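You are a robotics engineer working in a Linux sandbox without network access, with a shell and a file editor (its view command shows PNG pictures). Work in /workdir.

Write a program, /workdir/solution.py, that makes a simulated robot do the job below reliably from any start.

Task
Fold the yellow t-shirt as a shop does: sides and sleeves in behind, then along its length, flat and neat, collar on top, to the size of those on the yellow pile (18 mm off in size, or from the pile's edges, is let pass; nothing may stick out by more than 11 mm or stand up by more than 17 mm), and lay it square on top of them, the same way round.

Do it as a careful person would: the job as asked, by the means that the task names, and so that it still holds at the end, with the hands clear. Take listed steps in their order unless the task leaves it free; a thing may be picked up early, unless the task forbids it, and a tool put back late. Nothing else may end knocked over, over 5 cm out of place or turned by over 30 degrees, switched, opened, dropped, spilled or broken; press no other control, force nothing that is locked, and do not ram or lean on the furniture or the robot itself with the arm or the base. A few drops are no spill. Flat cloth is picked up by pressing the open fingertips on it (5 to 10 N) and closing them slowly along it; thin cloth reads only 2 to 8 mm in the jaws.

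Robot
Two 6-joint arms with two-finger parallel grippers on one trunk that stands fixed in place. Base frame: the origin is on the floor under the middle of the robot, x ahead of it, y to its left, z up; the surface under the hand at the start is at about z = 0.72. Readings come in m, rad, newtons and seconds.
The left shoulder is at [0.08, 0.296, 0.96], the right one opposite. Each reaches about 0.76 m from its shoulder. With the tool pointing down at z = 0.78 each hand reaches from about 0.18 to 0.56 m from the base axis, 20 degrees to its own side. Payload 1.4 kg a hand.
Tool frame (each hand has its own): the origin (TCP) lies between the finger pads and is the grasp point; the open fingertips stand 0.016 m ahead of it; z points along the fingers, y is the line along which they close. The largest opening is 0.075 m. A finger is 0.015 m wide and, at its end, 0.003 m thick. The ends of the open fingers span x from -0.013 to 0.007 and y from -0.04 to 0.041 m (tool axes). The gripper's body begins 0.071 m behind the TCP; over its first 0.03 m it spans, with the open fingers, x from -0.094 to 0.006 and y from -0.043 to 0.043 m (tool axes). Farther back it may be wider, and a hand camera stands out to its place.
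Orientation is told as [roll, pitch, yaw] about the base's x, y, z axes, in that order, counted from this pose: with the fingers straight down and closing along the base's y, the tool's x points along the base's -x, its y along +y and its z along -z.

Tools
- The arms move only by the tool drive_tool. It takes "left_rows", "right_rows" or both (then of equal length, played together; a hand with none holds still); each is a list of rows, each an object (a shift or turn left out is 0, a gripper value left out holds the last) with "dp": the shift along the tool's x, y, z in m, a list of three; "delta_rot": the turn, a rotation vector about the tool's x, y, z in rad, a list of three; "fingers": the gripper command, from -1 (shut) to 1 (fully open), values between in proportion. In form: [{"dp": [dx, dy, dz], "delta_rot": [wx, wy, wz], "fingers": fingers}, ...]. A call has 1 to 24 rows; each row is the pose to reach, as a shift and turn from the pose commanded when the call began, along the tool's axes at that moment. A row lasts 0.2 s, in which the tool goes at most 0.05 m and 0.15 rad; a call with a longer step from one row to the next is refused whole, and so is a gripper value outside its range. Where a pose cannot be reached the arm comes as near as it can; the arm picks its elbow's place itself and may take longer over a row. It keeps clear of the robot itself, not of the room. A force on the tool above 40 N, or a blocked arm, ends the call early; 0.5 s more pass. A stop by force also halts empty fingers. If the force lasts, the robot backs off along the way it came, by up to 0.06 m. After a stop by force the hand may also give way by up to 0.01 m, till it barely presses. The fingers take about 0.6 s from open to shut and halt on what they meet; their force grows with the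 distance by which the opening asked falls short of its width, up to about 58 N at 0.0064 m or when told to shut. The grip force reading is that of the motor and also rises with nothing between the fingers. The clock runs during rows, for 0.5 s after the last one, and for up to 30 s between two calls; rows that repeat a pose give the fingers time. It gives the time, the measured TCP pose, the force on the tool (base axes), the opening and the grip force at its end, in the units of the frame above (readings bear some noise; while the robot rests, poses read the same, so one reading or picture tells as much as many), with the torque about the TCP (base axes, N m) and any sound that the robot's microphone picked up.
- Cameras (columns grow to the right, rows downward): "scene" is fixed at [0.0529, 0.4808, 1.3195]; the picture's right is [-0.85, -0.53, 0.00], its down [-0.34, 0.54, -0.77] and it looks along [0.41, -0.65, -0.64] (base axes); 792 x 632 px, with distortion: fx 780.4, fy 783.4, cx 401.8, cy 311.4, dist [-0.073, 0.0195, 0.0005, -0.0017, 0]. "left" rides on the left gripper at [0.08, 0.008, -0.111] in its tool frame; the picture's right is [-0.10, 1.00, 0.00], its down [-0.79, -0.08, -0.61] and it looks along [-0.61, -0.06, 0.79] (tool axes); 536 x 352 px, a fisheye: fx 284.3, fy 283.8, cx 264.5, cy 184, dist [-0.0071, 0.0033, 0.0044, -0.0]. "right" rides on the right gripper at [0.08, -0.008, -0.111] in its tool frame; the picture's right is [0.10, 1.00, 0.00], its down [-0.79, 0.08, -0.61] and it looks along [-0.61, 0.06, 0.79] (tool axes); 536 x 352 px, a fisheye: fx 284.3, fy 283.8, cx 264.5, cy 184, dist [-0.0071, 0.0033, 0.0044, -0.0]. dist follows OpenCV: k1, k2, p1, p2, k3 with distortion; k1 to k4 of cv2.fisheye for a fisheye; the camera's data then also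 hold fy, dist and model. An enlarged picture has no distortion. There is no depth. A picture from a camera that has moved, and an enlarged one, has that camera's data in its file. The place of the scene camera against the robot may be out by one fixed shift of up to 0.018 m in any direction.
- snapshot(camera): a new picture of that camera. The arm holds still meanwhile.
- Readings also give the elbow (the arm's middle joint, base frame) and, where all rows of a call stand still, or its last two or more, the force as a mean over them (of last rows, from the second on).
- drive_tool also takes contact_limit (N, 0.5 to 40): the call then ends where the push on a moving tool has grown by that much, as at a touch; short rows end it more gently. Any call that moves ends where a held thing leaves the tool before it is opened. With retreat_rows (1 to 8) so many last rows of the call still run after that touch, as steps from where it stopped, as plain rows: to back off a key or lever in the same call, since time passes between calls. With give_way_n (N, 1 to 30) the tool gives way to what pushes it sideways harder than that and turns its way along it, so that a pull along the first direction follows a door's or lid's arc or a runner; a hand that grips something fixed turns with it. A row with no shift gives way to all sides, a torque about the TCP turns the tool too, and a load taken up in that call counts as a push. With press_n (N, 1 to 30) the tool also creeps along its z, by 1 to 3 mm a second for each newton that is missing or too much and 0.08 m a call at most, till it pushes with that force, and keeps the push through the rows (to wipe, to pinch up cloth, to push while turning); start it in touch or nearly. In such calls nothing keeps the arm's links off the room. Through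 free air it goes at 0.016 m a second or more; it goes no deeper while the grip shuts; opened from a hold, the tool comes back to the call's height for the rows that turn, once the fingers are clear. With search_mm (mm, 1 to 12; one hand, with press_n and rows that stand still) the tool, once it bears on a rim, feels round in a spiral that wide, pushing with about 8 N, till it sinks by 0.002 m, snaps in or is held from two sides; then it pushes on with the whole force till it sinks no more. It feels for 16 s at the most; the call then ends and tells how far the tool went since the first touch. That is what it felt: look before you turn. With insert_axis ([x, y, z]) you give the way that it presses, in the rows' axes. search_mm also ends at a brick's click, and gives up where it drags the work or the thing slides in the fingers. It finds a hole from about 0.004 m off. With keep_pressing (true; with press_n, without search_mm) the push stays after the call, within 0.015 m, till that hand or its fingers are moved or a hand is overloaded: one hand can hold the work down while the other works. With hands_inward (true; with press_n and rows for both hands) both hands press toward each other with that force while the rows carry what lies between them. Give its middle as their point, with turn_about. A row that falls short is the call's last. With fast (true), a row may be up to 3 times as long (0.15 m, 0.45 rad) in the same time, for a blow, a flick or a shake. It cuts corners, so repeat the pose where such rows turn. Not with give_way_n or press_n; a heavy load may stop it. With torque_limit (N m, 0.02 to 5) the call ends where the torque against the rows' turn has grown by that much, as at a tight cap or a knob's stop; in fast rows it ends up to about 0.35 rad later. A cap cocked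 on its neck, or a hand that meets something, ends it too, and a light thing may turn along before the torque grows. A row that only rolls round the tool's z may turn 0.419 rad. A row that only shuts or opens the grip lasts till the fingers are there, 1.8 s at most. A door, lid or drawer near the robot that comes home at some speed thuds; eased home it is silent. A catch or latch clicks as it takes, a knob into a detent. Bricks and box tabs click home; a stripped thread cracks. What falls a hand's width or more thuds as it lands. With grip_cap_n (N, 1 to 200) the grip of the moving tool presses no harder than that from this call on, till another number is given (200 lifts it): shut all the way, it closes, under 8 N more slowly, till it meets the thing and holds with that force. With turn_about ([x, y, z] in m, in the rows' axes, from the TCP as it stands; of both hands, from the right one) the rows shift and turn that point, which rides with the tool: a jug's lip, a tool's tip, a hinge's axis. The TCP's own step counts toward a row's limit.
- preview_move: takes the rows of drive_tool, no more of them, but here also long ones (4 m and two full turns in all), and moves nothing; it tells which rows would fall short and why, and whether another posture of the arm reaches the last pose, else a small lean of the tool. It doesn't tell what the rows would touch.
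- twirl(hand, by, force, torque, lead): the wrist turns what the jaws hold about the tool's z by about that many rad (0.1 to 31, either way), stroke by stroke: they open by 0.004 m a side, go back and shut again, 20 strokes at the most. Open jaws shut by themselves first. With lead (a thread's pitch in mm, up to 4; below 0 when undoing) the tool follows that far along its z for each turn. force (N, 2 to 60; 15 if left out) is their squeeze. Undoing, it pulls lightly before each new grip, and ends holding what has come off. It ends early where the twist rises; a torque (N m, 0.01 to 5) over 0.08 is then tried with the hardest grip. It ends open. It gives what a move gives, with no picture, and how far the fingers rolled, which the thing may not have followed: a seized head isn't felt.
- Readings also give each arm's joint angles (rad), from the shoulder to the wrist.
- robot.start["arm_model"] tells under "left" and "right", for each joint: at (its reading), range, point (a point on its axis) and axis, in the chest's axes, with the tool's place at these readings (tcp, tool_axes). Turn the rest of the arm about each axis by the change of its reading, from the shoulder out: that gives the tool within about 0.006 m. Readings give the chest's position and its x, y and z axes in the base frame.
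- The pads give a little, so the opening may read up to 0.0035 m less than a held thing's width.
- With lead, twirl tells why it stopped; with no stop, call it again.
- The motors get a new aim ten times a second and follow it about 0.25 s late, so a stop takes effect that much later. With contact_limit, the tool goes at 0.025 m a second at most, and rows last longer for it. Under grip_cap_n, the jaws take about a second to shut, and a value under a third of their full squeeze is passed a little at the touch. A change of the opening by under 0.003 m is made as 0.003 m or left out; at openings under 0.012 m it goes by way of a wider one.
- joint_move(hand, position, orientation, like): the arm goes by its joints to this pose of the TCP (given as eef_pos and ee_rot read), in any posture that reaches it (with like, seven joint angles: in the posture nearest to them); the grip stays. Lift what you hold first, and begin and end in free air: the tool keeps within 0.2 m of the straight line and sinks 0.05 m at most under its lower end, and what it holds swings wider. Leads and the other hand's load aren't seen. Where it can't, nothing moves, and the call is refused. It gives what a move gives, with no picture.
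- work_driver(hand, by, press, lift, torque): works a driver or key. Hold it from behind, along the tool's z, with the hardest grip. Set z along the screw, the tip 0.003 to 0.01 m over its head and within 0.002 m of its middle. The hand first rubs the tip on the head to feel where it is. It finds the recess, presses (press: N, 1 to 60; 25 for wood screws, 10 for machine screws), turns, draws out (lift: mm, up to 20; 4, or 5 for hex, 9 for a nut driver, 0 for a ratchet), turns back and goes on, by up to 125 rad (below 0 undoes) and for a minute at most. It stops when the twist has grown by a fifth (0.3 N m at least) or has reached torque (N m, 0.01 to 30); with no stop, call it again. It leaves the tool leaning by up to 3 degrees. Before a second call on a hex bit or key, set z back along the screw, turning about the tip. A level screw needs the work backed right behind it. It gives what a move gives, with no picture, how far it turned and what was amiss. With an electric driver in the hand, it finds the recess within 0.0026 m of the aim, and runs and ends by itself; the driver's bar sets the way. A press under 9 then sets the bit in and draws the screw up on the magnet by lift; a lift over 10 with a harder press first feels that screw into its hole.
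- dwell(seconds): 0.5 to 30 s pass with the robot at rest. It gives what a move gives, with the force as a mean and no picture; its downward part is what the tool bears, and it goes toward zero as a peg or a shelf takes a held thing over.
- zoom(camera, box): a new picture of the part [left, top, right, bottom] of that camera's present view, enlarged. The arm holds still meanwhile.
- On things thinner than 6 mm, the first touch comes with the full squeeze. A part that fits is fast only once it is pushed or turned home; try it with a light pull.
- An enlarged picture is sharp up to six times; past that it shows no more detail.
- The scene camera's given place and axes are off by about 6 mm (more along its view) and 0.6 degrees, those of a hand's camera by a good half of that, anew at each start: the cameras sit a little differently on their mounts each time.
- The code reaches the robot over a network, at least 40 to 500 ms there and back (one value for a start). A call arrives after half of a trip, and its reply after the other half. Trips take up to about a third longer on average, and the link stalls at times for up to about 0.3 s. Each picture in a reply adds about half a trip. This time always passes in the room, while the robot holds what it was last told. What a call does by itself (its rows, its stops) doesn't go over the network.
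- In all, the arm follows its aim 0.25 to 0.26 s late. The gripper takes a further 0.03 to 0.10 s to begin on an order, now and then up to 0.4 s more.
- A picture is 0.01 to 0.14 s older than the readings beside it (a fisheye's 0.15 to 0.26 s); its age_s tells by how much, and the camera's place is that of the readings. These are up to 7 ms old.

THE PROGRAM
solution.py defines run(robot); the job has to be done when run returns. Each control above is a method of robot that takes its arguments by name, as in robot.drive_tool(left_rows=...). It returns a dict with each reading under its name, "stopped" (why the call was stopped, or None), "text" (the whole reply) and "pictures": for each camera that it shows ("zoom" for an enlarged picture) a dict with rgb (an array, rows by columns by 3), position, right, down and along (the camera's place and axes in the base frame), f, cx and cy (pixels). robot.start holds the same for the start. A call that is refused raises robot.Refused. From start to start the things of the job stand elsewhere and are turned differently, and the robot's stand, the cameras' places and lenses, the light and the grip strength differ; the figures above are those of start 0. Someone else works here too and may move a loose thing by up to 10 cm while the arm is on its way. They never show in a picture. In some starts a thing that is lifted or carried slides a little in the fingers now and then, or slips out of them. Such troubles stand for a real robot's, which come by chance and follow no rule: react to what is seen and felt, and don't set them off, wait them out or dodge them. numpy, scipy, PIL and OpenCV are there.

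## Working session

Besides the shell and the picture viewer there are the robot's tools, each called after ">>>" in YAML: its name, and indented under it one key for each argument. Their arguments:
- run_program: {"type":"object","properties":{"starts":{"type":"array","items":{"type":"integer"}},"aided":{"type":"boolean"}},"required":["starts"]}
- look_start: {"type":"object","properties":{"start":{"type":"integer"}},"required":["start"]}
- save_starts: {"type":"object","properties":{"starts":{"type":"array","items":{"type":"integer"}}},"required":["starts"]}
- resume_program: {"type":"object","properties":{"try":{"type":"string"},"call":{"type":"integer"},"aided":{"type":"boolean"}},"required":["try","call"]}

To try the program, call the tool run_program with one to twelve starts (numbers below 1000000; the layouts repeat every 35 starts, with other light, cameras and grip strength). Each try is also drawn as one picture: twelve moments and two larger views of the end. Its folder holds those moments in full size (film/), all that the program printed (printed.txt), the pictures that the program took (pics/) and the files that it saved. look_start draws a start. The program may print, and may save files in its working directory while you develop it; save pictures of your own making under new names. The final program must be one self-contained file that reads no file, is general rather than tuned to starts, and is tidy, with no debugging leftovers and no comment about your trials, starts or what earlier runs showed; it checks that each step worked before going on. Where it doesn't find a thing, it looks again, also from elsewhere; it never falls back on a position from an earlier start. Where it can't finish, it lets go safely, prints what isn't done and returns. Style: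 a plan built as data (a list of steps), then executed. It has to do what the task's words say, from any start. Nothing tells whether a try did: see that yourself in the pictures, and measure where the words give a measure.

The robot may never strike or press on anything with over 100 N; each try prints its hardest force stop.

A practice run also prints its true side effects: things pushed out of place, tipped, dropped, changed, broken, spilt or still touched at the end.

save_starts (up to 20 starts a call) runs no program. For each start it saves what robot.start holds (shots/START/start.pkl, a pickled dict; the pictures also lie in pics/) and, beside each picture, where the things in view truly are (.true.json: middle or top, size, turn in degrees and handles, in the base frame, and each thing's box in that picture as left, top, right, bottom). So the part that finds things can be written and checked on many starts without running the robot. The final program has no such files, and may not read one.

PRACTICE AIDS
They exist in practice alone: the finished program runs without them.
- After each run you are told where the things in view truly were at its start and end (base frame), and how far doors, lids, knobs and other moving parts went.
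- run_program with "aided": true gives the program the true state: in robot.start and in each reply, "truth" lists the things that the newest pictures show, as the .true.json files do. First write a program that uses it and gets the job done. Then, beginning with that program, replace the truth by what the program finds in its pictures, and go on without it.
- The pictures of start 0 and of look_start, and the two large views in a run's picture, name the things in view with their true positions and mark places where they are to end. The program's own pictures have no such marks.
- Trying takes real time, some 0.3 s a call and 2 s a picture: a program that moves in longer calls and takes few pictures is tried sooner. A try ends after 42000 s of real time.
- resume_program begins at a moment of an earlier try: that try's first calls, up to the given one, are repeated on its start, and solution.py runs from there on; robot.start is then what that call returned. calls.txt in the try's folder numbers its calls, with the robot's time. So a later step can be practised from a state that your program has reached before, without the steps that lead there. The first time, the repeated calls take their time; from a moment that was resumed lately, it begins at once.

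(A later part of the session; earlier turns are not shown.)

```bash
cd /workdir && cat src/b_vision.py src/c_shapes.py
```

```text
# ---------------------------------------------------------------- seeing

class Picture:
    """A hand camera's picture with the table's colour as white, and the arm's posture at the time."""

    def __init__(self, data, arm):
        image = cv2.GaussianBlur(data["rgb"].astype(np.float32), (0, 0), 0.8) + 3
        few = image[::4, ::4].reshape(-1, 3)
        palest = few.min(1)
        pale = few[(palest >= np.percentile(palest, 88)) & (palest > 0.62 * few.max(1))]
        self.image = image / (np.median(pale, 0) if len(pale) > 30 else np.float32(220))
        self.focal, self.middle = np.array([data["f"], data["fy"]]), np.array([data["cx"], data["cy"]])
        self.lens = np.r_[np.array(data["dist"])[3::-1], 1]
        self.axes, self.place = squared_up([data["right"], data["down"], data["along"]]), np.array(data["position"])
        self.arm, self.effect = arm, arm.error_effect(arm.joints, self.place)
        self.error = arm.usual_error

    def camera(self):
        slip = self.effect @ self.error
        return self.place + slip[:3], turned(slip[3:]) @ self.axes

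    def pixels(self, points):
        place, axes = self.camera()
        seen = (points - place) @ axes
        aside = np.hypot(seen[..., 0], seen[..., 1]) + 1e-9
        angle = np.arctan2(aside, seen[..., 2])
        return self.middle + self.focal * seen[..., :2] * (angle * np.polyval(self.lens, angle ** 2) / aside)[..., None]

    def rays(self, pixels):
        """Directions in the camera's axes."""
        flat = (pixels - self.middle) / self.focal
        angle = radius = np.linalg.norm(flat, axis=1) + 1e-9
        for _ in range(3):
            angle = radius / np.polyval(self.lens, angle ** 2)
        return np.c_[flat * (np.sin(angle) / radius)[:, None], np.cos(angle)]

    def colours(self, pixels):
        """At a grid of pixels: yellowness, whether it is yellow cloth, whether it is white."""
        colour = cv2.remap(self.image, pixels.astype(np.float32), None, cv2.INTER_LINEAR)
        red, green, blue = np.moveaxis(colour, -1, 0)
        tint = green - blue
        cloth = (tint > 0.42 * green) & (green > 0.2) & (red < 1.45 * green)
        return tint, cloth, (np.abs(tint) < 0.22 * green) & (green > 0.36)

    def edges(self, points, normals, reach):
        """Where cloth gives way to white along each normal: found or not, the pixel, and metres per pixel."""
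        count, steps = 41, np.linspace(-reach, reach, 41)
        pixels = self.pixels(points[:, None] + normals[:, None] * steps[:, None])
        tint, cloth, white = self.colours(pixels)
        pitch = np.linalg.norm(pixels[:, -1] - pixels[:, 0], axis=1) / (count - 1) + 1e-3
        wide = np.clip(np.round(3 / pitch), 1, 9).astype(int)
        narrow, line = np.maximum(wide // 3, 1), np.arange(len(points))

        def at(values, offset):
            return values[line[:, None], np.clip(np.arange(count) + offset[:, None], 0, count - 1)]

        fall = (at(tint, -narrow) - at(tint, narrow)) * (1 - 0.3 * np.abs(steps) / reach)
        fall *= at(cloth, -wide) & (at(tint, wide) < 0.3 * at(tint, -wide)) & at(white, 2 * wide)
        best = fall.argmax(1)
        found = (fall[line, best] > 0.02) & (best > 0) & (best < count - 1)
        return found, pixels[line, best], (steps[1] - steps[0]) / pitch


class Shape:
    """A thing's outline and white badge as edge points in its own axes (u toward the collar, v to its left).

    corners: rows of u, v, z, clockwise. rough: how far the edges' height may be out.
    give(point, normal): how far the edge there moves outward with each of the numbers that describe
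    the ways in which the thing may differ from its outline. spread: the usual size of those numbers.
    """

    def __init__(self, corners, badge, rough, give=None, spread=(), keep=None, tall=False):
        self.corners, self.badge, self.rough = np.array(corners, float), np.array(badge), rough
        self.spread, self.tall = np.array(spread, float), tall
        edge = []
        for a, b in zip(self.corners, np.roll(self.corners, -1, 0)):
            length = np.linalg.norm(b[:2] - a[:2])
            if length > 0.015:
                normal = np.array([a[1] - b[1], b[0] - a[0], 0]) / length
                edge += [(a + (b - a) * k / length, normal, False) for k in np.linspace(0.006, length - 0.006, int(length / 0.012))]
        for angle in range(0, 360, 18):
            edge.append((self.badge + np.r_[BADGE_RADIUS * unit(angle), 0], np.r_[-unit(angle), 0], True))
        edge = [e for e in edge if keep is None or keep(e[0])]
        self.points, self.normals, self.on_badge = (np.array(column) for column in zip(*edge))
        self.give = np.array([give(p, n) if give and not badge else 0 * self.spread for p, n, badge in edge])

    def stencil(self, heading, cell):
        """A top view for matching: positive on cloth, negative on the badge and just outside."""
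        half = int((np.linalg.norm(self.corners[:, :2], axis=1).max() + 0.03) / cell)
        axes = np.array([unit(heading), unit(heading + 90)]) / cell
        inside = np.zeros((2 * half + 1, 2 * half + 1), np.float32)
        cv2.fillPoly(inside, [np.int32(np.round(self.corners[:, :2] @ axes + half))], 1)
        stencil = 2 * inside - cv2.dilate(inside, np.ones((9, 9)))
        cv2.circle(stencil, tuple(int(k) for k in np.round(self.badge[:2] @ axes + half)), int(BADGE_RADIUS / cell), -2, -1)
        return stencil


class Thing:
    """Where a shape lies: its origin, its heading in degrees, and how it differs from its outline."""

    def __init__(self, shape, place, heading, form=None):
        self.shape, self.place, self.heading = shape, np.array(place, float), float(heading)
        self.form = 0 * shape.spread if form is None else form
        self.edge_count, self.agreement = 0, 0.0

    def at(self, u, v):
        return self.place + u * unit(self.heading) + v * unit(self.heading + 90)

    def outline(self):
        axes = turned([0, 0, np.radians(self.heading)]).T
        normals = self.shape.normals @ axes
        return self.shape.points @ axes + np.r_[self.place, 0] + normals * (self.shape.give @ self.form)[:, None], normals


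def search(pictures, shape, area, headings):
    """The best match of a shape, its origin within an area (x from, x to, y from, y to), in a top view."""
    cell = 0.006
    stencils = [shape.stencil(heading, cell) for heading in headings]
    margin = len(stencils[0]) // 2 * cell
    x, y = np.meshgrid(np.arange(area[0] - margin, area[1] + margin + cell, cell), np.arange(area[2] - margin, area[3] + margin + cell, cell))
    votes = np.zeros(x.shape, np.float32)
    for picture in pictures:
        _, cloth, white = picture.colours(picture.pixels(np.dstack([x, y, np.full(x.shape, shape.badge[2])])))
        votes += cloth.astype(np.float32) - white
    matches = [cv2.minMaxLoc(cv2.matchTemplate(np.clip(votes, -1, 1), stencil, cv2.TM_CCORR)) for stencil in stencils]
    best = int(np.argmax([match[1] for match in matches]))
    return Thing(shape, np.array([area[0], area[2]]) + cell * np.array(matches[best][3]), headings[best])


def fit(pictures, guess, doubt=0.05, arm_doubt=PLAY, reaches=(0.045, 0.03, 0.018, 0.01, 0.008)):
    """Move a thing's outline onto the edges in the pictures, and refine the arms' errors with it.

    The unknowns are the thing's place, heading and form, an error for each arm and some play for each picture.
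    """
    shape, size = guess.shape, 3 + len(guess.form)
    spread = np.r_[doubt, doubt, doubt * 4, shape.spread, np.tile(arm_doubt, 2), np.tile(PLAY, len(pictures))]
    slots = [(size + 9 * HANDS.index(p.arm.hand) + np.arange(9), size + 18 + 9 * i + np.arange(9)) for i, p in enumerate(pictures)]
    unknown = np.zeros(len(spread))

    def apply():
        for picture, (shared, own) in zip(pictures, slots):
            picture.error = picture.arm.usual_error + unknown[shared] + unknown[own]
        return Thing(shape, guess.place + unknown[:2], guess.heading + np.degrees(unknown[2]), guess.form + unknown[3:size])

    def slant(picture, points, normals):
        """How far each edge seems to move inward when it rises by one unit."""
        back = picture.camera()[0] - points
        return (back * normals).sum(1) / back[:, 2]

    def in_sight(picture, points, normals):
        """Grazing views tell nothing, and a tall thing's near sides show its lower layers, not its outline."""
        slants = slant(picture, points, normals)
        steep = np.linalg.norm(picture.camera()[0] - points, axis=1) < 3 * (picture.camera()[0][2] - points[:, 2])
        return steep & (np.abs(slants) * shape.rough < 0.006) & (shape.on_badge | ~((slants > 0.02) & shape.tall))

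    thing = apply()
    for reach in reaches:
        points, normals = thing.outline()
        marks = []
        for picture in pictures:
            found, pixels, grain = picture.edges(points, normals, reach)
            found &= in_sight(picture, points, normals)
            noise = np.sqrt(grain ** 2 + (shape.rough * slant(picture, points, normals)) ** 2 + 0.002 ** 2)
            marks.append((found, picture.rays(pixels[found]), noise[found]))
        for _ in range(2):
            normal_matrix, pull, thing_count = np.diag(spread ** -2.0), unknown * spread ** -2.0, 0
            for picture, (shared, own), (found, rays, noise) in zip(pictures, slots, marks):
                place, axes = picture.camera()
                point, normal, way = points[found], normals[found], rays @ axes.T
                way *= ((point[:, 2] - place[2]) / way[:, 2])[:, None]
                miss = ((place + way - point) * normal).sum(1)
                slide = np.c_[normal[:, :2], -(normal * way).sum(1) / way[:, 2]]
                slope = np.zeros((len(miss), len(unknown)))
                slope[:, :2], slope[:, 3:size] = -normal[:, :2], -shape.give[found]
                slope[:, 2] = -np.cross(place + way - np.r_[thing.place, 0], normal)[:, 2]
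                slope[:, shared] = slope[:, own] = np.c_[slide, np.cross(way, slide)] @ picture.effect
                weight = 1 / noise ** 2 / (1 + (miss / np.maximum(1.5 * noise, reach / 4)) ** 2)
                normal_matrix += (slope.T * weight) @ slope
                pull += (slope.T * weight) @ miss
                thing_count += int((np.abs(miss) < 2 * noise).sum())
            unknown -= np.linalg.solve(normal_matrix, pull)
            thing = apply()
            points, normals = thing.outline()
    wrong = 0
    for picture in pictures:
        _, cloth, white = picture.colours(picture.pixels(points[:, None] + normals[:, None] * np.array([[-0.012], [0.012]])))
        wrong += int(((white[:, 0] | cloth[:, 1]) & in_sight(picture, points, normals) & ~shape.on_badge).sum())
    thing.edge_count, thing.agreement = thing_count, thing_count / max(thing_count + wrong, 1)
    return thing


# ---------------------------------------------------------------- the shirts

BADGE_RADIUS = 0.030
HEM = -0.2435                         # the shirt's origin lies halfway along it, where it is folded
BADGE = 0.1165
NECK = [(0.2435, 0.071), (0.257, 0.059), (0.2465, 0.038), (0.242, 0.015)]
SIDE = [(HEM, 0.184), (0.0515, 0.185), (0.0385, 0.222), (0.1395, 0.286), (0.2155, 0.150)]
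WIDTH, LENGTH, PILE_TOP = 0.215, 0.244, TABLE + 0.058
HALF_STRIP = 0.099                    # narrower than the pile: the side folds roll outward in the last fold


def both_sides(half, height):
    return [(u, v, height) for u, v in half] + [(u, -v, height) for u, v in reversed(half)]


def strip_give(point, normal):
    """Each long edge may stand in or out at the hem, the middle and the shoulder; the hem may shift and slant."""
    along = [np.interp(point[0], [HEM, 0, 0.22], k) for k in np.eye(3)]
    return np.r_[np.multiply(along, normal[1] > 0.9), np.multiply(along, normal[1] < -0.9),
                 np.multiply([1, point[1] / 0.1], normal[0] < -0.9)]


def folded_give(point, normal):
    """Each of the four edges may stand in or out, and slant."""
    sides = np.array([normal[0], -normal[0], normal[1], -normal[1]]) > 0.7
    return np.r_[sides, sides * point[[1, 1, 0, 0]] / 0.1]


SHIRT = Shape(both_sides(SIDE + NECK, TABLE + 0.0035), (BADGE, 0, TABLE + 0.006), 0.002)
FLAP = Shape(SHIRT.corners, SHIRT.badge, 0.002, keep=lambda point: point[1] > 0.17)
STRIP = Shape(both_sides([(HEM, HALF_STRIP), (0.229, HALF_STRIP)] + NECK, TABLE + 0.010), (BADGE, 0, TABLE + 0.011), 0.004,
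              strip_give, [0.012] * 6 + [0.004, 0.008])
PILE = Shape([(u, v, TABLE + 0.048) for u, v in [
    (-0.106, 0.090), (-0.052, 0.098), (0.024, 0.103), (0.090, 0.103), (0.123, 0.072), (0.120, -0.050), (0.113, -0.090),
    (0.090, -0.112), (0.0, -0.112), (-0.050, -0.108), (-0.110, -0.099), (-0.114, -0.040), (-0.110, 0.045)]],
    (-0.014, 0.003, TABLE + 0.053), 0.003, tall=True)
FOLDED = Shape(both_sides([(-0.122, 0.108), (0.105, 0.108), (0.122, 0.075)], PILE_TOP + 0.012),
               (BADGE - 0.122, 0, PILE_TOP + 0.02), 0.004, folded_give, [0.01] * 4 + [0.006] * 4, tall=True)
PILE_NEAR_HALF = Shape(PILE.corners, PILE.badge, 0.003, keep=lambda point: point[0] < 0, tall=True)
```

```bash
cd /workdir && cat src/d_move.py
```

```text
# ---------------------------------------------------------------- moving

ROW_SHIFT, ROW_TURN, CALL_ROWS = 0.048, 0.145, 24
HOLDING = 0.0012                      # shut jaws that read wider than this have cloth between them


def finger_command(opening):
    return float(np.clip(2 * opening / WIDE - 1, -1, 1))


def abreast(rows, facing):
    """Both hands' poses from rows of x, y, z, heading, lean, span, left tilt, right tilt.

    The hands either follow each other along the heading and lean to its right,
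    or face each other across it and lean along it.
    """
    x, y, z, heading, lean, span, *tilts = np.atleast_2d(rows).T
    paths = {}
    for hand, side, tilt in zip(HANDS, (1, -1), tilts):
        out = side * span / 2 * unit(heading + 90 * facing)
        yaw, swing = (heading - 90 * side, -side * lean) if facing else (heading, lean)
        paths[hand] = np.column_stack([x + out[0], y + out[1], z, yaw, tilt, swing])
    return paths


class Hands:
    """Both arms, with their grips and cameras."""

    def __init__(self, robot):
        self.robot = robot
        self.arms = {hand: Arm(hand, robot.start) for hand in HANDS}

    def drive(self, rows, **options):
        try:
            reply = self.robot.drive_tool(**{hand + "_rows": rows[hand] for hand in rows}, **options)
        except self.robot.Refused as refusal:
            raise Trouble(f"a move was refused: {refusal}") from refusal
        for arm in self.arms.values():
            arm.read(reply)
        if reply["stopped"]:
            raise Trouble(f"a move was stopped: {reply['stopped']}")

    def follow(self, paths, opening=None, **options):
        """Take the fingertips through poses, a row for each, with more rows where a step is too long."""
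        arms = [self.arms[hand] for hand in paths]
        stages = [[(arm.tcp, arm.rotation) for arm in arms]]
        for stage in zip(*(arm.aims(np.atleast_2d(paths[arm.hand])) for arm in arms)):
            steps = [(p0, r0, p1 - p0, rotvec(r0.T @ r1)) for (p0, r0), (p1, r1) in zip(stages[-1], stage)]
            count = 1 + int(max(max(np.linalg.norm(shift) / ROW_SHIFT, np.linalg.norm(turn) / ROW_TURN) for *_, shift, turn in steps))
            stages += [[(p0 + shift * k, r0 @ turned(turn * k)) for p0, r0, shift, turn in steps] for k in np.arange(1, count + 1) / count]
        grip = {} if opening is None else {"fingers": finger_command(opening)}
        for arm in arms:
            arm.pose = np.atleast_2d(paths[arm.hand])[-1]
        for first in range(0, len(stages) - 1, CALL_ROWS):
            begin, *chunk = stages[first:first + CALL_ROWS + 1]
            self.drive({arm.hand: [{"dp": (r0.T @ (stage[i][0] - p0)).tolist(), "delta_rot": rotvec(r0.T @ stage[i][1]).tolist(), **grip}
                                   for stage in chunk] for i, (arm, (p0, r0)) in enumerate(zip(arms, begin))}, **options)

    def move(self, goals, opening=None):
        """Go straight to a pose for each hand, and come to rest gently."""
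        begins = {hand: self.now(hand) for hand in goals}
        ways = {hand: np.ravel(goals[hand]) - begins[hand] for hand in goals}
        count = 3 + int(max(max(np.linalg.norm(way[:3]) / 0.028, np.linalg.norm(way[3:]) / 5) for way in ways.values()))
        self.follow({hand: begins[hand] + eased(count)[:, None] * ways[hand] for hand in goals}, opening)

    def now(self, hand):
        return np.r_[self.arms[hand].tip(), self.arms[hand].pose[3:]]

    def shifted(self, hands, shift):
        return {hand: self.now(hand) + np.r_[shift, 0, 0, 0] for hand in hands}

    def press(self, poses, force, opening):
        """Set the open fingertips down at these poses and press."""
        self.move(poses, opening)
        self.drive({hand: [{"dp": [0, 0, 0]}] * 4 for hand in poses}, press_n=force)

    def slide(self, paths, force, opening):
        """Come down at the start of each path, press, take what lies there along the paths, and rise."""
        self.move({hand: path[0] + [0, 0, 0.07, 0, 0, 0] for hand, path in paths.items()}, opening)
        self.press({hand: path[0] for hand, path in paths.items()}, force, opening)
        self.follow({hand: path[1:] - path[0] + self.now(hand) for hand, path in paths.items()}, press_n=force)
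        self.move(self.shifted(paths, [0, 0, 0.07]))

    def pinch(self, poses, opening):
        """Pick up flat cloth: press the open fingertips on it and close them slowly."""
        self.press(poses, 5, opening)
        rows = [{"fingers": finger_command(opening * k)} for k in (0.67, 0.33, 0, 0)]
        self.drive({hand: rows for hand in poses}, press_n=5)
        self.check_hold()

    def check_hold(self):
        for hand, arm in self.arms.items():
            if arm.opening < HOLDING:
                raise Trouble(f"the {hand} hand holds no cloth")

    def release(self, away):
        """Open a little, then leave upward and to the side."""
        leave = np.outer([0, 0.02, 0.04, 0.4, 1], np.r_[away, 0.065, 0, 0, 0])
        self.follow({hand: self.now(hand) + leave for hand in HANDS}, 0.03)

    def look(self, hands=HANDS):
        return [Picture(self.robot.snapshot(camera=hand)["pictures"][hand], self.arms[hand]) for hand in hands]
```

```bash
cd /workdir && cat src/e_job.py
```

```text
# ---------------------------------------------------------------- the job

ELSEWHERE = np.array([[0, 0, 0, 0, 0, 0], [0.03, 0.04, 0.05, 15, 0, 0], [-0.02, -0.04, 0.07, -15, -8, 0]])
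SURVEY = [{"left": [0.28, 0.20, 0.975, -10, 0, 0], "right": [0.28, -0.30, 0.975, -10, 0, 0]},
          {"left": [0.28, 0.20, 0.975, -35, 0, 0], "right": [0.28, -0.15, 0.975, 25, 0, 0]}]
SLANT = 50                            # the heading at which both hands reach the shirt's left side
SIDE_PINCHES = {"left": (0.1965, 0.095), "right": (HEM + 0.045, 0.095)}
SIDE_SPAN = 0.395
SIDE_END = -0.018
STRIP_PLACE = np.array([0.43, 0.115])
FOLD_SPAN, FOLD_TILTS = 0.16, (25, 20)
FOLD_AT = 0.003
LANDING, FOLD_END, FOLD_HEIGHT, FOLD_LEAN = 0.13, -0.108, 0.014, 28


class Job:
    """The hands, and the shirt and the pile as last seen."""

    def __init__(self, robot):
        self.hands = Hands(robot)
        self.shirt = self.pile = self.home = None
        self.attempt = 0

    def sight(self, pictures, guess, doubt, least_edges=25):
        """The thing as the pictures show it, or None. The hands are then steered by what they saw."""
        thing = fit(pictures, guess, doubt, 2.5 * PLAY)
        if thing.edge_count < least_edges or thing.agreement < 0.7:
            return None
        for picture in pictures:
            picture.arm.error = picture.error
        return thing

    def find(self, expected, view, name):
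        """Look for a thing round the place where it is expected, from elsewhere if need be."""
        x, y = expected.place
        for shift in ELSEWHERE:
            for hand in view:
                self.hands.arms[hand].error = self.hands.arms[hand].usual_error
            self.hands.move({hand: view[hand] + shift for hand in view}, WIDE)
            pictures = self.hands.look(view)
            guess = search(pictures, expected.shape, (x - 0.13, x + 0.13, y - 0.13, y + 0.13), expected.heading + np.arange(-60, 61, 6))
            guess.form = expected.form
            thing = self.sight(pictures, guess, 0.05, 40)
            if thing:
                return thing
        raise Trouble(f"the {name} is not to be seen as it should lie")

    def find_shirt(self, expected):
        y = expected.place[1]
        view = {"left": [0.30, y + 0.17, 0.965, -15, 0, 0], "right": [0.28, min(y - 0.17, -0.1), 0.965, 22, 0, 0]}
        self.shirt = self.find(expected, view, "shirt")

    def find_pile(self, expected):
        self.pile = self.find(expected, {"right": [*expected.at(-0.05, 0), 0.96, expected.heading, 0, 0]}, "pile")

    def aim_at_shirt(self, poses_for, heights):
        """Come down on the shirt by stages, and see it anew from each."""
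        for height in heights:
            self.hands.move(poses_for(height))
            seen = self.sight(self.hands.look(), self.shirt, 0.03)
            if seen is None:
                raise Trouble("the shirt is not where it was seen")
            self.shirt = seen

    def turn(self, place, heading, points, yaw, opening, delay):
        """Slide the shirt to a new place and heading under both hands; delay holds the shift back."""
        shirt, count = self.shirt, int(np.clip(abs(heading - self.shirt.heading) / 4.4, 10, 22))
        paths = {hand: [] for hand in HANDS}
        for k in np.r_[0, eased(count)]:
            stage = Thing(shirt.shape, shirt.place + (place - shirt.place) * k ** delay, shirt.heading + (heading - shirt.heading) * k)
            for hand, point in zip(HANDS, np.array(points) * (1 + 0.01 * k)):
                paths[hand].append([*stage.at(*point), shirt.shape.badge[2], stage.heading + yaw, 0, 0])
        self.hands.slide({hand: np.array(path) for hand, path in paths.items()}, 5, opening)
        self.shirt = Thing(shirt.shape, place, heading, shirt.form)

    def pile_left(self):
        return max(self.pile.at(u, WIDTH / 2 + 0.008)[1] for u in (-LENGTH / 2, LENGTH / 2))

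    def let_go(self):
        """Lay down what the hands hold, open them and raise them."""
        hands = self.hands
        if any(HOLDING < arm.opening < 0.015 for arm in hands.arms.values()):
            tips = [arm.tip() for arm in hands.arms.values()]
            floor = PILE_TOP if any(np.linalg.norm(tip[:2] - self.pile.place) < 0.2 for tip in tips) else TABLE
            goals = hands.shifted(HANDS, [0, 0, min(floor + 0.03 - min(tip[2] for tip in tips), 0)])
            hands.move({hand: goal * [1, 1, 1, 1, 1, 0.4] for hand, goal in goals.items()})
            hands.release([0, 0])
        hands.move({hand: np.r_[hands.now(hand)[:2], max(hands.now(hand)[2], 0.88), hands.now(hand)[3:]] for hand in HANDS})


def survey(job):
    """Find the shirt and the pile, and learn the arms' errors from the shirt's known outline."""
    pictures = []
    for view in SURVEY:
        job.hands.move({hand: view[hand] + ELSEWHERE[job.attempt] for hand in HANDS}, WIDE)
        pictures += job.hands.look()
    guess = search(pictures, SHIRT, (0.28, 0.64, -0.2, 0.28), np.arange(-40, 41, 5))
    shirt = fit(pictures, guess, 0.05, ERROR_SPREAD, (0.06, 0.045, 0.03, 0.018, 0.01, 0.008))
    if shirt.edge_count < 120 or shirt.agreement < 0.85:
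        raise Trouble("no yellow t-shirt is seen lying flat")
    for arm in job.hands.arms.values():
        arm.usual_error = arm.error = np.mean([picture.error for picture in pictures if picture.arm is arm], 0)
    job.shirt = shirt
    area = (0.22, 0.58, -0.64, min(shirt.place[1] - 0.27, -0.18))
    job.pile = search([picture for picture in pictures if picture.arm.hand == "right"], PILE, area, np.arange(-40, 41, 5))


def pile_is_seen(job):
    job.find_pile(job.pile)


def turn_shirt(job):
    job.find_shirt(job.shirt)
    shirt = job.shirt
    room = np.clip(job.pile_left() + 0.315 - shirt.place[1], 0, 0.03) * (job.attempt == 0)
    sleeve = np.clip(0.62 - shirt.at(0, 0.17)[0], 0.08, 0.105)
    job.turn(np.array([0.495, shirt.place[1] + room]), SLANT, [(sleeve, 0.17), (-0.14, -0.12)], 0, 0.05, 1)


def side_is_in_reach(job):
    job.find_shirt(job.shirt)
    if abs(job.shirt.heading - SLANT) > 12 or job.shirt.at(*SIDE_PINCHES["right"])[0] < 0.245 or job.shirt.at(*SIDE_PINCHES["left"])[0] > 0.58:
        raise Trouble("the shirt's left side is out of reach")


def fold_sides(job):
    """Hang the shirt from its left fold, lay its right side down, and lay the body back over it."""
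    hands = job.hands
    tilt = hands.arms["left"].tilt_needed(job.shirt.at(*SIDE_PINCHES["left"]), job.shirt.heading)

    def over(height):
        return {hand: [*job.shirt.at(*SIDE_PINCHES[hand]), TABLE + height, job.shirt.heading, tilt * (hand == "left"), 0] for hand in HANDS}

    job.aim_at_shirt(over, (0.08, 0.03))
    hands.pinch(over(0.005), 0.03 + 0.015 * job.attempt)
    middle, heading = job.shirt.at(*np.mean(list(SIDE_PINCHES.values()), 0)), job.shirt.heading
    origin = np.array([0.34, max(job.pile_left() + 0.275, min(0, job.shirt.place[1] + 0.04))])

    def at(out, height, lean):
        return [*(origin + out * unit(-3)), TABLE + height, 87, lean, SIDE_SPAN, 8, 0]

    lifted = [*(middle + [0.012, -0.008]), TABLE + 0.08, heading + 2, 7, SIDE_SPAN, tilt, 0]
    swung = [*((middle + origin) / 2 + [0.02, 0]), TABLE + 0.27, (heading + 87) / 2, 26, SIDE_SPAN, tilt / 2 + 8, 4]
    hanging, spread, end = at(0, 0.41, 42), at(0.19, 0.2, 28), SIDE_END
    for waypoints, count in [
            ([[*middle, TABLE + 0.005, heading, 0, SIDE_SPAN, tilt, 0], lifted], 4),
            ([lifted, swung, hanging], 13),
            ([hanging, at(0.02, 0.37, 40), spread], 10),
            ([spread, at(end + 0.118, 0.118, 25), at(end + 0.022, 0.035, 25), at(end, 0.014, 25)], 12)]:
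        hands.follow(abreast(curve(waypoints, count), facing=False))
        hands.check_hold()
    hands.release([-0.02, 0])
    job.shirt = Thing(STRIP, origin + (end + HALF_STRIP) * unit(-3), 87)


def sides_are_in(job):
    job.find_shirt(job.shirt)


def turn_strip(job):
    job.turn(STRIP_PLACE, np.clip(job.pile.heading / 2, -6, 6) - 3, [(0.115, 0.06), (-0.105, -0.06)], -45, WIDE, 2)


def strip_is_ahead(job):
    job.find_shirt(job.shirt)
    if abs(job.shirt.heading) > 16 or np.linalg.norm(job.shirt.place - STRIP_PLACE) > 0.04:
        raise Trouble("the strip does not lie straight ahead")


def near_place(job):
    """Where both hands reach the pile."""
    return np.array([np.clip(job.home.place[0], 0.385, 0.415), -0.18])


def fetch_pile(job):
    job.find_pile(job.pile)
    pile = job.pile
    job.home = job.home or pile
    way = near_place(job) - pile.place
    steps = np.r_[0, eased(int(np.clip(np.linalg.norm(way) / 0.015, 5, 24)))]
    job.hands.slide({"right": np.array([[*(pile.place + way * k), PILE_TOP, pile.heading, 0, 0] for k in steps])}, 10, WIDE)
    job.pile = Thing(PILE, pile.place + way, pile.heading)


def pile_is_near(job):
    job.find_pile(job.pile)
    if np.linalg.norm(job.pile.place - near_place(job)) > 0.022:
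        raise Trouble("the pile is not within reach of both hands")


def fold_onto_pile(job):
    """Hang the strip from its middle, and lay both halves on the pile, the hem's half below."""
    hands = job.hands

    def across(height, span=FOLD_SPAN, lean=0):
        left, right = job.shirt.form[:3], job.shirt.form[3:6]
        hem, middle, shoulder = (left - right) / 2
        heading = job.shirt.heading + np.degrees((shoulder - hem) / 0.46)
        return [*job.shirt.at(FOLD_AT, (hem + middle + shoulder) / 3), TABLE + height, heading, lean, span, *FOLD_TILTS]

    def on_pile(along, height, lean):
        return [*job.pile.at(along, 0), PILE_TOP + height, job.pile.heading, lean, FOLD_SPAN, FOLD_TILTS[0] + 5 * (height > 0.2), FOLD_TILTS[1]]

    def carry(waypoints, count):
        hands.follow(abreast(curve(waypoints, count), facing=True))
        hands.check_hold()

    def see_pile(shape):
        seen = job.sight(hands.look(), Thing(shape, job.pile.place, job.pile.heading), 0.02)
        job.pile = Thing(PILE, seen.place, seen.heading) if seen else job.pile

    job.aim_at_shirt(lambda height: abreast(across(height, FOLD_SPAN + height - 0.04), facing=True), (0.15, 0.05))
    hands.pinch(abreast(across(0.009), facing=True), 0.04 + 0.015 * job.attempt)
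    carry([across(0.009), across(0.08, lean=4)], 4)
    hanging = np.add(across(0.33, lean=32), [0.01, -0.06, 0, (job.pile.heading - job.shirt.heading) / 2, 0, 0, 0, 0])
    carry([across(0.08, lean=4), across(0.17, lean=12), hanging, on_pile(LANDING + 0.005, 0.29, 45)], 17)
    see_pile(PILE)
    carry([on_pile(LANDING + 0.005, 0.29, 45), on_pile(LANDING, 0.235, 42), on_pile(0.01, 0.125, 33)], 9)
    see_pile(PILE_NEAR_HALF)
    carry([on_pile(0.01, 0.125, 33), on_pile(-0.07, 0.055, FOLD_LEAN), on_pile(FOLD_END + 0.012, 0.027, FOLD_LEAN), on_pile(FOLD_END, FOLD_HEIGHT, FOLD_LEAN)], 10)
    hands.release(-0.015 * unit(job.pile.heading))
    hands.move({"left": [0.3, 0.2, 0.96, -30, 0, 0], "right": [*job.pile.at(-0.05, -0.06), 0.96, job.pile.heading + 20, 0, 0]}, WIDE)
    job.shirt = Thing(FOLDED, job.pile.place, job.pile.heading)


def shirt_is_on_pile(job):
    job.find_pile(job.shirt)


def return_pile(job):
    """Push on the lowest shirt, along a line through the pile's middle."""
    if job.home is None:
        return
    hands, pile = job.hands, job.pile
    way = job.home.place - pile.place
    aside = np.clip(bearing(way) + 90 - pile.heading, -22, 22)
    direction = unit(pile.heading - 90 + aside)
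    touch = pile.place - direction * (WIDTH / 2 + 0.007) / np.cos(np.radians(aside))

    def at(travel, z):
        return [*(touch + direction * travel), z, pile.heading + 90, -15, 0]

    travel = way @ direction
    hands.move({"right": at(-0.04, 0.88)}, WIDE)
    hands.move({"right": at(-0.04, TABLE + 0.011)})
    hands.follow({"right": curve([at(-0.04, TABLE + 0.011), at(travel, TABLE + 0.011)], int(np.clip(travel / 0.013 + 4, 6, 24)))})
    hands.follow({"right": curve([at(travel, TABLE + 0.011), at(travel - 0.025, TABLE + 0.02), at(travel - 0.035, 0.88)], 7)})
    job.pile = Thing(pile.shape, pile.place + direction * travel, pile.heading, pile.form)


def pile_is_home(job):
    if job.home is None:
        return
    job.find_pile(job.pile)
    way = job.home.place - job.pile.place
    if np.linalg.norm(way) > 0.02 and way @ unit(job.pile.heading - 90) > 0.012:
        raise Trouble("the pile is not back in its place")


Step = namedtuple("Step", "name action check tries tidying", defaults=(3, False))

PLAN = [
    Step("find the shirt and the pile", survey, pile_is_seen),
    Step("turn the shirt within reach of both hands", turn_shirt, side_is_in_reach),
    Step("fold the sides and sleeves in behind", fold_sides, sides_are_in),
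    Step("turn the shirt back", turn_strip, strip_is_ahead),
    Step("draw the pile within reach", fetch_pile, pile_is_near, 4),
    Step("fold the shirt along its length onto the pile", fold_onto_pile, shirt_is_on_pile),
    Step("push the pile back to its place", return_pile, pile_is_home, 4, True),
]


def carry_out(job, step):
    """Do a step till its check passes. Gives what is wrong in the end, or None."""
    for job.attempt in range(step.tries):
        try:
            if job.attempt and step.action in (fold_sides, turn_strip, fold_onto_pile):
                job.find_shirt(job.shirt)
            step.action(job)
            step.check(job)
            return None
        except Trouble as trouble:
            wrong = trouble
            try:
                job.let_go()
            except Trouble:
                break
    return wrong


def run(robot):
    job, failed = Job(robot), False
    for step in PLAN:
        if failed and not step.tidying:
            print(f"Not done: {step.name}.")
            continue
        wrong = carry_out(job, step)
        if wrong:
            print(f"Not done: {step.name} ({wrong}).")
            failed = True
```

```bash
cd /workdir && cat src/z_dev.py src/x_extra.py build.py mk7.py dry.py
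```

```text
# ================================================================ development only
import builtins, inspect, pickle, time, traceback
_LOG, _TXT, _T0 = [], open('log.txt', 'w'), time.time()
def note(*a): builtins.print(*a, file=_TXT, flush=True)
def _where():
    f, names = inspect.currentframe(), []
    while f:
        if f.f_code.co_name in ('carry_out', 'run', '_run'): break
        names.append(f.f_code.co_name); f = f.f_back
    return '/'.join(n for n in reversed(names) if n not in ('_where', 'drive_tool', 'snapshot', 'drive', '<listcomp>', '<dictcomp>', '_rec', '_fit', 'dwell', 'check'))
_JOB = []
class Spy:
    def __init__(s, robot): s.r, s.start, s.Refused, s.last = robot, robot.start, robot.Refused, robot.start; _LOG.append({**robot.start, 'tag': 'start'})
    def _rec(s, r, kind, **k): _LOG.append({**s.last, **r, 'tag': kind + _where(), **k}); return r
    def drive_tool(s, **a):
        r = s.last = s._rec(s.r.drive_tool(**a), '', args=a); n = len(a.get('left_rows') or a.get('right_rows'))
        note(len(_LOG) - 1, _LOG[-1]['tag'], n, f"t={r['clock']:.1f} real={time.time()-_T0:.0f}", r['stopped'] or '')
        for h in HANDS:
            if h + '_rows' in a and _JOB:
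                arm = _JOB[0].hands.arms[h]; arm.read(r); _LOG[-1][h + '_tip'] = arm.tip(); _LOG[-1][h + '_aim'] = arm.pose
                note('     ', h[0], np.round(arm.tip(), 4), 'off', np.round((arm.tip() - arm.pose[:3]) * 1e3, 1), 'F', r[h + '_force'], r[h + '_opening'])
        for l in r['text'].split('\n'):
            if 'reach' in l or 'sound' in l or 'left the' in l or 'leant' in l: note('    >>', l)
        return r
    def dwell(s, **a): r = s.last = s._rec(s.r.dwell(**a), 'dwell '); return r
    def snapshot(s, camera): return s._rec(s.r.snapshot(camera=camera), 'snap ')
_fit0 = fit
def fit(pictures, guess, *a, **k):
    t0 = time.process_time(); t = _fit0(pictures, guess, *a, **k); name = next(n for n, v in globals().items() if v is t.shape)
    _LOG[-1].setdefault('fits', []).append(dict(shape=name, place=t.place, heading=t.heading, form=t.form, n=t.edge_count, agree=t.agreement, errors=[(p.arm.hand, p.error) for p in pictures]))
    note('  FIT', len(_LOG) - 1, name, np.round(t.place, 4), round(t.heading, 1), np.round(t.form * 1e3), t.edge_count, round(t.agreement, 2), f'cpu {time.process_time()-t0:.2f}')
    return t
def mark(job, name, cams=('scene',)):
    T = []
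    for c in cams: T += job.hands.robot.snapshot(camera=c).get('truth') or []; _LOG[-1]['mark'] = name
    sh = next((t for t in T if 'neck' in t), None); pl = sorted({str(t): t for t in T if t['name'].startswith('folded')}.values(), key=lambda t: t['centre'][2])
    if T: note('TRUTH', name, repr((sh, [(t['centre'], t['yaw'] + 90) for t in pl])))
_J0 = Job.__init__
def _init(s, robot): _J0(s, robot); _JOB.append(s)
Job.__init__ = _init
_T1 = Trouble.__init__
def _ti(s, *a): _T1(s, *a); note('TROUBLE', *a)
Trouble.__init__ = _ti
def _marked(step):
    def check(job):
        try: step.check(job)
        finally: mark(job, step.action.__name__)
    return step._replace(check=check)
_run = run
def run(robot):
    global PLAN
    key = next((tuple(np.round(t['centre'][:2], 3)) for t in robot.start.get('truth') or [] if 'neck' in t), None)
    v = VAR.get(key, VAR.get(None, {})); note('VAR', v); globals().update(v)
    if 'EXTRA' in globals(): EXTRA()
    PLAN = [_marked(s) for s in PLAN]
    try: _run(Spy(robot))
    except Exception: builtins.print(traceback.format_exc()[-600:]); note(traceback.format_exc())
    finally: pickle.dump(_LOG, open('log.pkl', 'wb'))
def EXTRA():
    d0 = Spy.drive_tool
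    def drive_tool(s, **a):
        r = d0(s, **a); tag = _LOG[-1]['tag']
        if any(k in tag for k in globals().get('SCENE_AFTER', ())): s.snapshot('scene')
        return r
    Spy.drive_tool = drive_tool
    if globals().get('PAT'):
        def pat(job):
            def at(h): return abreast([*job.pile.at(PAT, 0), PILE_TOP + h, job.pile.heading, 0, 0.15, 25, 20], facing=True)
            job.hands.move(at(0.1), 0.04); job.hands.press(at(0.02), 5, 0.04); job.hands.move(at(0.1))
            job.hands.move({"left": [0.3, 0.2, 0.96, -30, 0, 0], "right": [*job.pile.at(-0.05, -0.06), 0.96, job.pile.heading + 20, 0, 0]}, WIDE)
        PLAN.insert(6, Step('pat', pat, shirt_is_on_pile, 1))
SCENE_AFTER = ('fold_sides/follow', 'carry', 'fold_onto_pile/release')
from cam import truth
PARTS=['a_geom','b_vision','c_shapes','d_move','e_job']
def source(): return ''.join(open(f'/workdir/src/{p}.py').read().rstrip('\n')+'\n' for p in PARTS)
def build(V=None,extra='',out='solution.py'):
    s=source()
    if V is not None:
        K={}
        for k,v in V.items():
            if k is None: K[None]=v; continue
            c=[x for x in truth(k%35) if 'neck' in x][0]['centre']; K[round(c[0],3),round(c[1],3)]=v
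        assert len(K)==len(V)
        s+=open('/workdir/src/z_dev.py').read()+'VAR='+repr(K)+'\n'+extra
    open('/workdir/'+out,'w').write(s)
if __name__=='__main__': build()
from build import *
S=[35,38,40+70+105,42,43,44,48,51,57,61,64,65]; V={}
for i,s in enumerate(S):
    V[s]=dict(SIDE_SPAN=[.395,.385][i//6],FOLD_SPAN=[.145,.17][i%2],LANDING=[.125,.15][i//2%2],PAT=[0,0,-.085][i%3])
build(V,open('src/x_extra.py').read()); print(S)
"""kinematic dry run of solution.py, with rendered stand-in pictures taken from the job's own belief"""
import pickle,numpy as np,sys,os,time
from scipy.spatial.transform import Rotation as Rot
from cam import truth
def dry(start,path='/workdir/solution.py',verbose=False):
    T=truth(start); os.chdir('/workdir/tmp'); G={}; exec(open(path).read(),G); R0=G['TOOL_DOWN']
    class Fake:
        class Refused(Exception): pass
        def __init__(s):
            s.start=pickle.load(open(f'/workdir/shots/{start}/start.pkl','rb')); s.start['truth']=T; s.st={k:v for k,v in s.start.items() if k not in('pictures','arm_model')}
            s.A={h:G['Arm'](h,s.start) for h in('left','right')}; s.worst=[]
        def drive_tool(s,**a):
            n=None
            for h in('left','right'):
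                rows=a.get(h+'_rows')
                if not rows: continue
                assert 1<=len(rows)<=24 and n in(None,len(rows)); n=len(rows); A=s.A[h]; q=A.joints
                p=np.array(s.st[h+'_eef_pos']);R=Rot.from_euler('xyz',s.st[h+'_ee_rot']).as_matrix()@R0; lp=np.zeros(3);lw=np.zeros(3)
                for r in rows:
                    dp=np.array(r.get('dp',[0,0,0.]));w=np.array(r.get('delta_rot',[0,0,0.]))
                    if np.linalg.norm(dp-lp)>.05 or max(np.linalg.norm(w-lw),(Rot.from_rotvec(lw).inv()*Rot.from_rotvec(w)).magnitude())>.15: print('!!! step too long',h,np.linalg.norm(dp-lp),np.linalg.norm(w-lw))
                    lp,lw=dp,w
                    if 'fingers' in r: assert -1<=r['fingers']<=1; s.st[h+'_opening']=max((r['fingers']+1)/2*.075,.003)
                    R1=R@Rot.from_rotvec(w).as_matrix(); tip=p+R@dp+R1[:,2]*.016; q=A.inverse(tip,R1,q); t1,R2,_=A.forward(q)
                    if np.linalg.norm(t1-tip)>.002: print('  short',h,np.round(tip,3),round(np.linalg.norm(t1-tip)*1e3))
                s.st[h+'_eef_pos']=list(p+R@dp); s.st[h+'_ee_rot']=list(Rot.from_matrix(R1@R0).as_euler('xyz')); j=np.zeros(7); j[G['JOINTS']]=q; s.st[h+'_joint angles']=list(j); A.read(s.st)
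            s.st['clock']+=.2*n+.5
            return {**s.st,'stopped':None,'text':''}
        def dwell(s,seconds): s.st['clock']+=seconds; return {**s.st,'stopped':None,'text':''}
        def snapshot(s,camera): s.st['clock']+=.17; return {**s.st,'pictures':{camera:s.start['pictures'][camera]},'truth':None}
    sh=next(t for t in T if 'neck' in t); c=np.array(sh['own_corners'])[:,:2]; o=(c[0]+c[1])/2; hd=G['bearing'](np.array(sh['neck'][:2])-o)
    pl=max((t for t in T if t['name'].startswith('folded')),key=lambda t:t['centre'][2],default={'centre':[.45,-.54,.77],'yaw':-80}); Thing=G['Thing']; seen=set()
    def search(pictures,shape,area,headings):
        if shape not in seen and shape is G['SHIRT']: seen.add(shape); return Thing(shape,o-G['unit'](hd)*G['HEM'],hd)
        if shape not in seen and shape is G['PILE']: seen.add(shape); return Thing(shape,pl['centre'][:2],pl['yaw']+90)
        return Thing(shape,[(area[0]+area[1])/2,(area[2]+area[3])/2],np.mean(headings))
    def fit(pictures,guess,*a,**k): guess.edge_count,guess.agreement=300,1.; return guess
    G['search']=search; G['_fit0' if '_fit0' in G else 'fit']=fit
    F=Fake(); t0=time.process_time(); G['run'](F); print(start,'clock',round(F.st['clock']),'cpu',round(time.process_time()-t0,1)); os.chdir('/workdir')
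if __name__=='__main__':
    for s in sys.argv[1:]: dry(int(s))
```

View /workdir/start0/pics/000_scene.png

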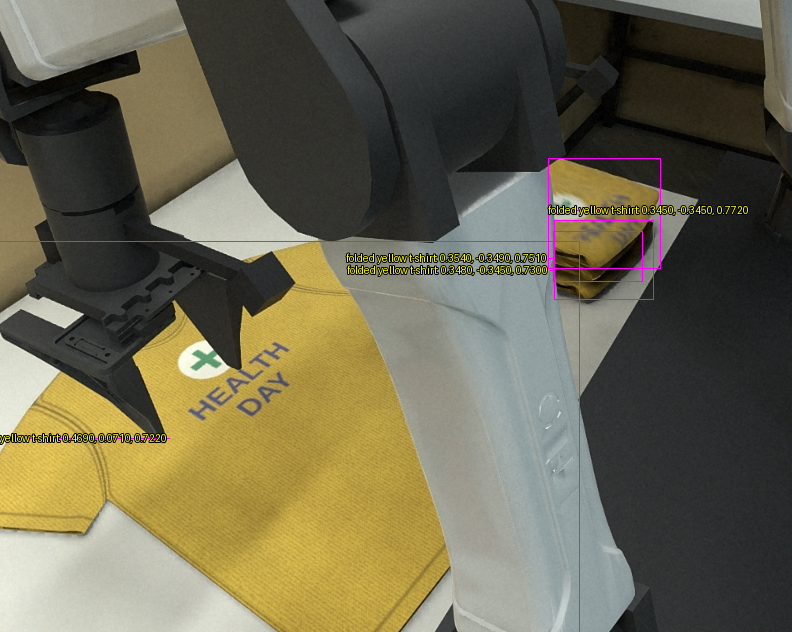

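```bash
cd /workdir && ls runs runs/014 runs/014/* | head -60; cat cam.py r1.py r2.py r3.py r4.py; cat shots/0/*/000_scene.true.json 2>/dev/null | head -80 || ls shots/0
```

```text
runs:
002_start1
004_start0
005_start11
006_start19
006_start23
006_start5
008_start110
008_start145
008_start180
008_start40
008_start5
008_start75
009_start5
010_start0
010_start1
010_start13
010_start16
010_start19
010_start26
010_start3
010_start30
010_start34
010_start4
010_start7
010_start8
011_start11
011_start17
011_start20
011_start27
011_start28
012_start5
013_start0
013_start1
013_start13
013_start16
013_start19
013_start26
013_start3
013_start30
013_start34
013_start4
013_start7
013_start8
014_start215
014_start35
014_start38
014_start42
014_start43
014_start44
014_start48
014_start51
014_start57
014_start61
014_start64
014_start65
import numpy as np, cv2, pickle, json
from kin import *
def camR(p):
    R=np.array([p['right'],p['down'],p['along']],float).T
    u,_,vt=np.linalg.svd(R); return u@vt
def project(p,X,R=None,t=None):
    R=camR(p) if R is None else R; t=np.array(p['position']) if t is None else t
    c=(np.asarray(X,float)-t)@R; d=p.get('dist',np.zeros(5)); fy=p.get('fy',p['f'])
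    if p.get('model')=='fisheye':
        r=np.hypot(c[...,0],c[...,1]); th=np.arctan2(r,c[...,2]); t2=th*th
        s=th*(1+t2*(d[0]+t2*(d[1]+t2*(d[2]+t2*d[3]))))/np.maximum(r,1e-9)
        return np.stack([p['cx']+p['f']*c[...,0]*s,p['cy']+fy*c[...,1]*s],-1)
    z=np.maximum(c[...,2],1e-3); x=c[...,0]/z;y=c[...,1]/z;r2=np.minimum(x*x+y*y,1.5);k=1+r2*(d[0]+r2*(d[1]+r2*d[4]))
    return np.stack([p['cx']+p['f']*(x*k+2*d[2]*x*y+d[3]*(r2+2*x*x)),p['cy']+fy*(y*k+d[2]*(r2+2*y*y)+2*d[3]*x*y)],-1)
def rays(p,uv):
    uv=np.asarray(uv,float).reshape(-1,1,2); K=np.array([[p['f'],0,p['cx']],[0,p.get('fy',p['f']),p['cy']],[0,0,1]])
    if p.get('model')=='fisheye':
        x=(uv[:,0,0]-p['cx'])/p['f'];y=(uv[:,0,1]-p['cy'])/p['fy'];rd=np.hypot(x,y);th=rd.copy();d=p['dist']
        for i in range(5):
            t2=th*th; th=rd/(1+t2*(d[0]+t2*(d[1]+t2*(d[2]+t2*d[3]))))
        s=np.sin(th)/np.maximum(rd,1e-9); return np.stack([x*s,y*s,np.cos(th)],-1)
    n=cv2.undistortPoints(uv,K,np.array(p.get('dist',np.zeros(5)),float))[:,0]; v=np.c_[n,np.ones(len(n))]; return v/np.linalg.norm(v,axis=1,keepdims=True)
def onplane(p,uv,z,R=None,t=None):
    R=camR(p) if R is None else R; t=np.array(p['position']) if t is None else t
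    d=rays(p,uv)@R.T; return t+d*((z-t[2])/d[:,2])[:,None]
def shirt_frame(t):
    c=np.array(t['own_corners'])[:,:2]; o=(c[0]+c[1])/2; u=(c[2]+c[3])/2-o; u/=np.linalg.norm(u); return o,u,np.array([-u[1],u[0]])
def truth(s):
    seen={}
    for c in ['scene','left','right']:
        for t in json.load(open(f'shots/{s}/pics/000_{c}.true.json'))['things']: seen[(t['name'],tuple(t['centre']))]=t
    return list(seen.values())
def rect(p,o,u,v,z=.724,R=None,t=None,res=.001,ur=(-.05,.55),vr=(-.33,.33)):
    U,V=np.meshgrid(np.arange(ur[1],ur[0],-res),np.arange(vr[1],vr[0],-res),indexing='ij')
    X=np.dstack([o[0]+U*u[0]+V*v[0],o[1]+U*u[1]+V*v[1],U*0+z]); m=project(p,X,R,t).astype(np.float32)
    return cv2.remap(p['rgb'],m[...,0],m[...,1],cv2.INTER_LINEAR)
from off import *
import sys
def truths(r):
    out=[]
    for l in open(f'runs/{r}/log.txt'):
        if l.startswith('TRUTH'): _,k,x=l.split(' ',2); out.append((k,*eval(x)))
    return out
def loc(P,o,h): P=np.array(P); return np.c_[(P[:,:2]-o)@unit(h),(P[:,:2]-o)@unit(h+90),P[:,2]]
def f(X,z=None): return ' '.join('(%4d %4d'%(x[0]*1e3,x[1]*1e3)+(')' if z is None else ' %3d)'%((x[2]-z)*1e3)) for x in X)
def order(X): return X[np.argsort(np.arctan2(X[:,1],X[:,0]))]
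if __name__=='__main__':
  for r in sorted(glob.glob(f'runs/{sys.argv[1]}_*')):
    r=r[5:]; print(r,open(f'runs/{r}/log.txt').readline().strip()[4:])
    for k,t,pl in truths(r):
        if t and k in('fold_sides','turn_strip'):
            nk=np.array(t['neck'][:2]); c=np.array(t['corners'])[:,:2]; hem=c[np.argsort(np.linalg.norm(c-nk,axis=1))[2:]].mean(0); h=bearing(nk-hem); o=nk-unit(h)*.2435
            print('   ',k[:6],f(order(loc(t['corners'],o,h))),'own',f(loc(t['own_corners'],o,h)),t['top_z'],t['lies_open'])
        if t and pl and k in('fold_onto_pile','pat'):
            o,h=np.array(pl[-1][0][:2]),pl[-1][1]
            print('   ',k[:6],f(order(loc(t['corners'],o,h))),'own',f(loc(t['own_corners']+[t['neck']],o,h),.782),t['top_z'],t['lies_open'])
from r1 import *
def fitpics(L,i):
    """pictures belonging to the last fit logged at entry i, with their errors"""
    A=arms(L); F=L[i]['fits'][-1]; P=[]; j=i
    idx=[k for k in range(i,0,-1) if L[k]['tag'].startswith('snap') and next(iter(L[k]['pictures'])) in HANDS][:len(F['errors'])][::-1]
    for k,(h,e) in zip(idx,F['errors']): p=pic(A,L[k]); p.error=e; p.truth=L[k].get('truth'); P.append(p)
    return P,F
def fits(L,key): return [i for i,d in enumerate(L) if 'fits' in d and key in d['tag']]
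def u8(v): return np.ascontiguousarray(np.clip(v*215,0,255).astype(np.uint8))
if __name__=='__main__':
  ims=[]
  for r in sorted(glob.glob(f'runs/{sys.argv[1]}_*')):
    r=r[5:]; L=load(r); I=fits(L,'shirt_is_on_pile')
    if not I: continue
    P,F=fitpics(L,I[0]); k,t,pl=next(x for x in truths(r) if x[0]=='fold_onto_pile'); c,h=np.array(pl[-1][0][:2]),pl[-1][1]
    im=u8(topview(P[0],c,h,.79,.17,.17,.001)); cv2.rectangle(im,(170-107,170-122),(170+107,170+122),(0,0,255),1)
    for k,col in (('corners',(255,0,0)),('own_corners',(0,150,0))):
        for x in t[k]: d=np.array(x[:2])-c; cv2.circle(im,(int(170-d@unit(h+90)*1e3),int(170-d@unit(h)*1e3)),3,col,-1)
    ims.append(lab(im,f"{r[9:]} {t['lies_open']} {t['top_z']}"))
  grid(ims,4)
from r2 import *
ims=[]
for r in sys.argv[1:]:
    L=load(r)
    for i,d in enumerate(L):
        if d['tag'].startswith('snap') and 'scene' in d['pictures'] and ('carry' in L[i-1]['tag'] or 'fold_onto_pile/release' in L[i-1]['tag']):
            ims.append(lab(d['pictures']['scene']['rgb'][40:520,200:640].copy(),f'{r[9:]} {i}'))
grid([x for k,x in enumerate(ims) if k%5!=0],4); im=cv2.imread('v/m.jpg'); cv2.imwrite('v/m.jpg',cv2.resize(im,None,fx=.85,fy=.85))
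from r2 import *
ims=[]
for r in sorted(glob.glob(f'runs/{sys.argv[1]}_*')):
    r=r[5:]; L=load(r); I=fits(L,sys.argv[2])
    if not I: continue
    P,F=fitpics(L,I[int(sys.argv[3])] if len(I)>int(sys.argv[3]) else I[-1]); V=[topview(p,F['place'],F['heading'],.725,.3,.33,.002) for p in P]
    M=[(v.min(2)>.12)*1. +1e-3 for v in V]; im=u8(sum(v*m[...,None] for v,m in zip(V,M))/sum(M)[...,None]); ims.append(lab(im,f"{r[9:]} {F['agree']:.2f}"))
grid(ims,4)
{"time_s": 0.0, "things": [{"name": "yellow t-shirt", "centre": [0.469, 0.071, 0.722], "corners": [[0.574, -0.212, 0.723], [0.617, 0.335, 0.723], [0.224, 0.273, 0.722], [0.196, -0.09, 0.723]], "top_z": 0.728, "own_corners": [[0.224, 0.273, 0.722], [0.196, -0.09, 0.723], [0.574, -0.212, 0.723], [0.617, 0.335, 0.723]], "lies_open": 1.0, "neck": [0.692, 0.054, 0.722], "box": [-4, 241, 579, 637]}, {"name": "folded yellow t-shirt", "centre": [0.345, -0.345, 0.772], "size": [0.215, 0.244, 0.021], "yaw": -93.0, "tilt": 0, "foot_top_z": [0.761, 0.782], "box": [548, 158, 660, 268]}, {"name": "folded yellow t-shirt", "centre": [0.354, -0.349, 0.751], "size": [0.215, 0.244, 0.021], "yaw": -92.0, "tilt": 0, "foot_top_z": [0.739, 0.763], "box": [553, 231, 642, 281]}, {"name": "folded yellow t-shirt", "centre": [0.348, -0.345, 0.73], "size": [0.215, 0.244, 0.021], "yaw": -95.0, "tilt": 0, "foot_top_z": [0.718, 0.742], "box": [554, 220, 653, 299]}, {"name": "red tape gun", "centre": [0.364, 0.514, 0.749], "size": [0.307, 0.125, 0.058], "yaw": 10.0, "tilt": 0, "foot_top_z": [0.72, 0.778], "handles": [[0.275, 0.481, 0.749]]}]}ls: cannot access 'runs/014': No such file or directory
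ls: cannot access 'runs/014/*': No such file or directory
```

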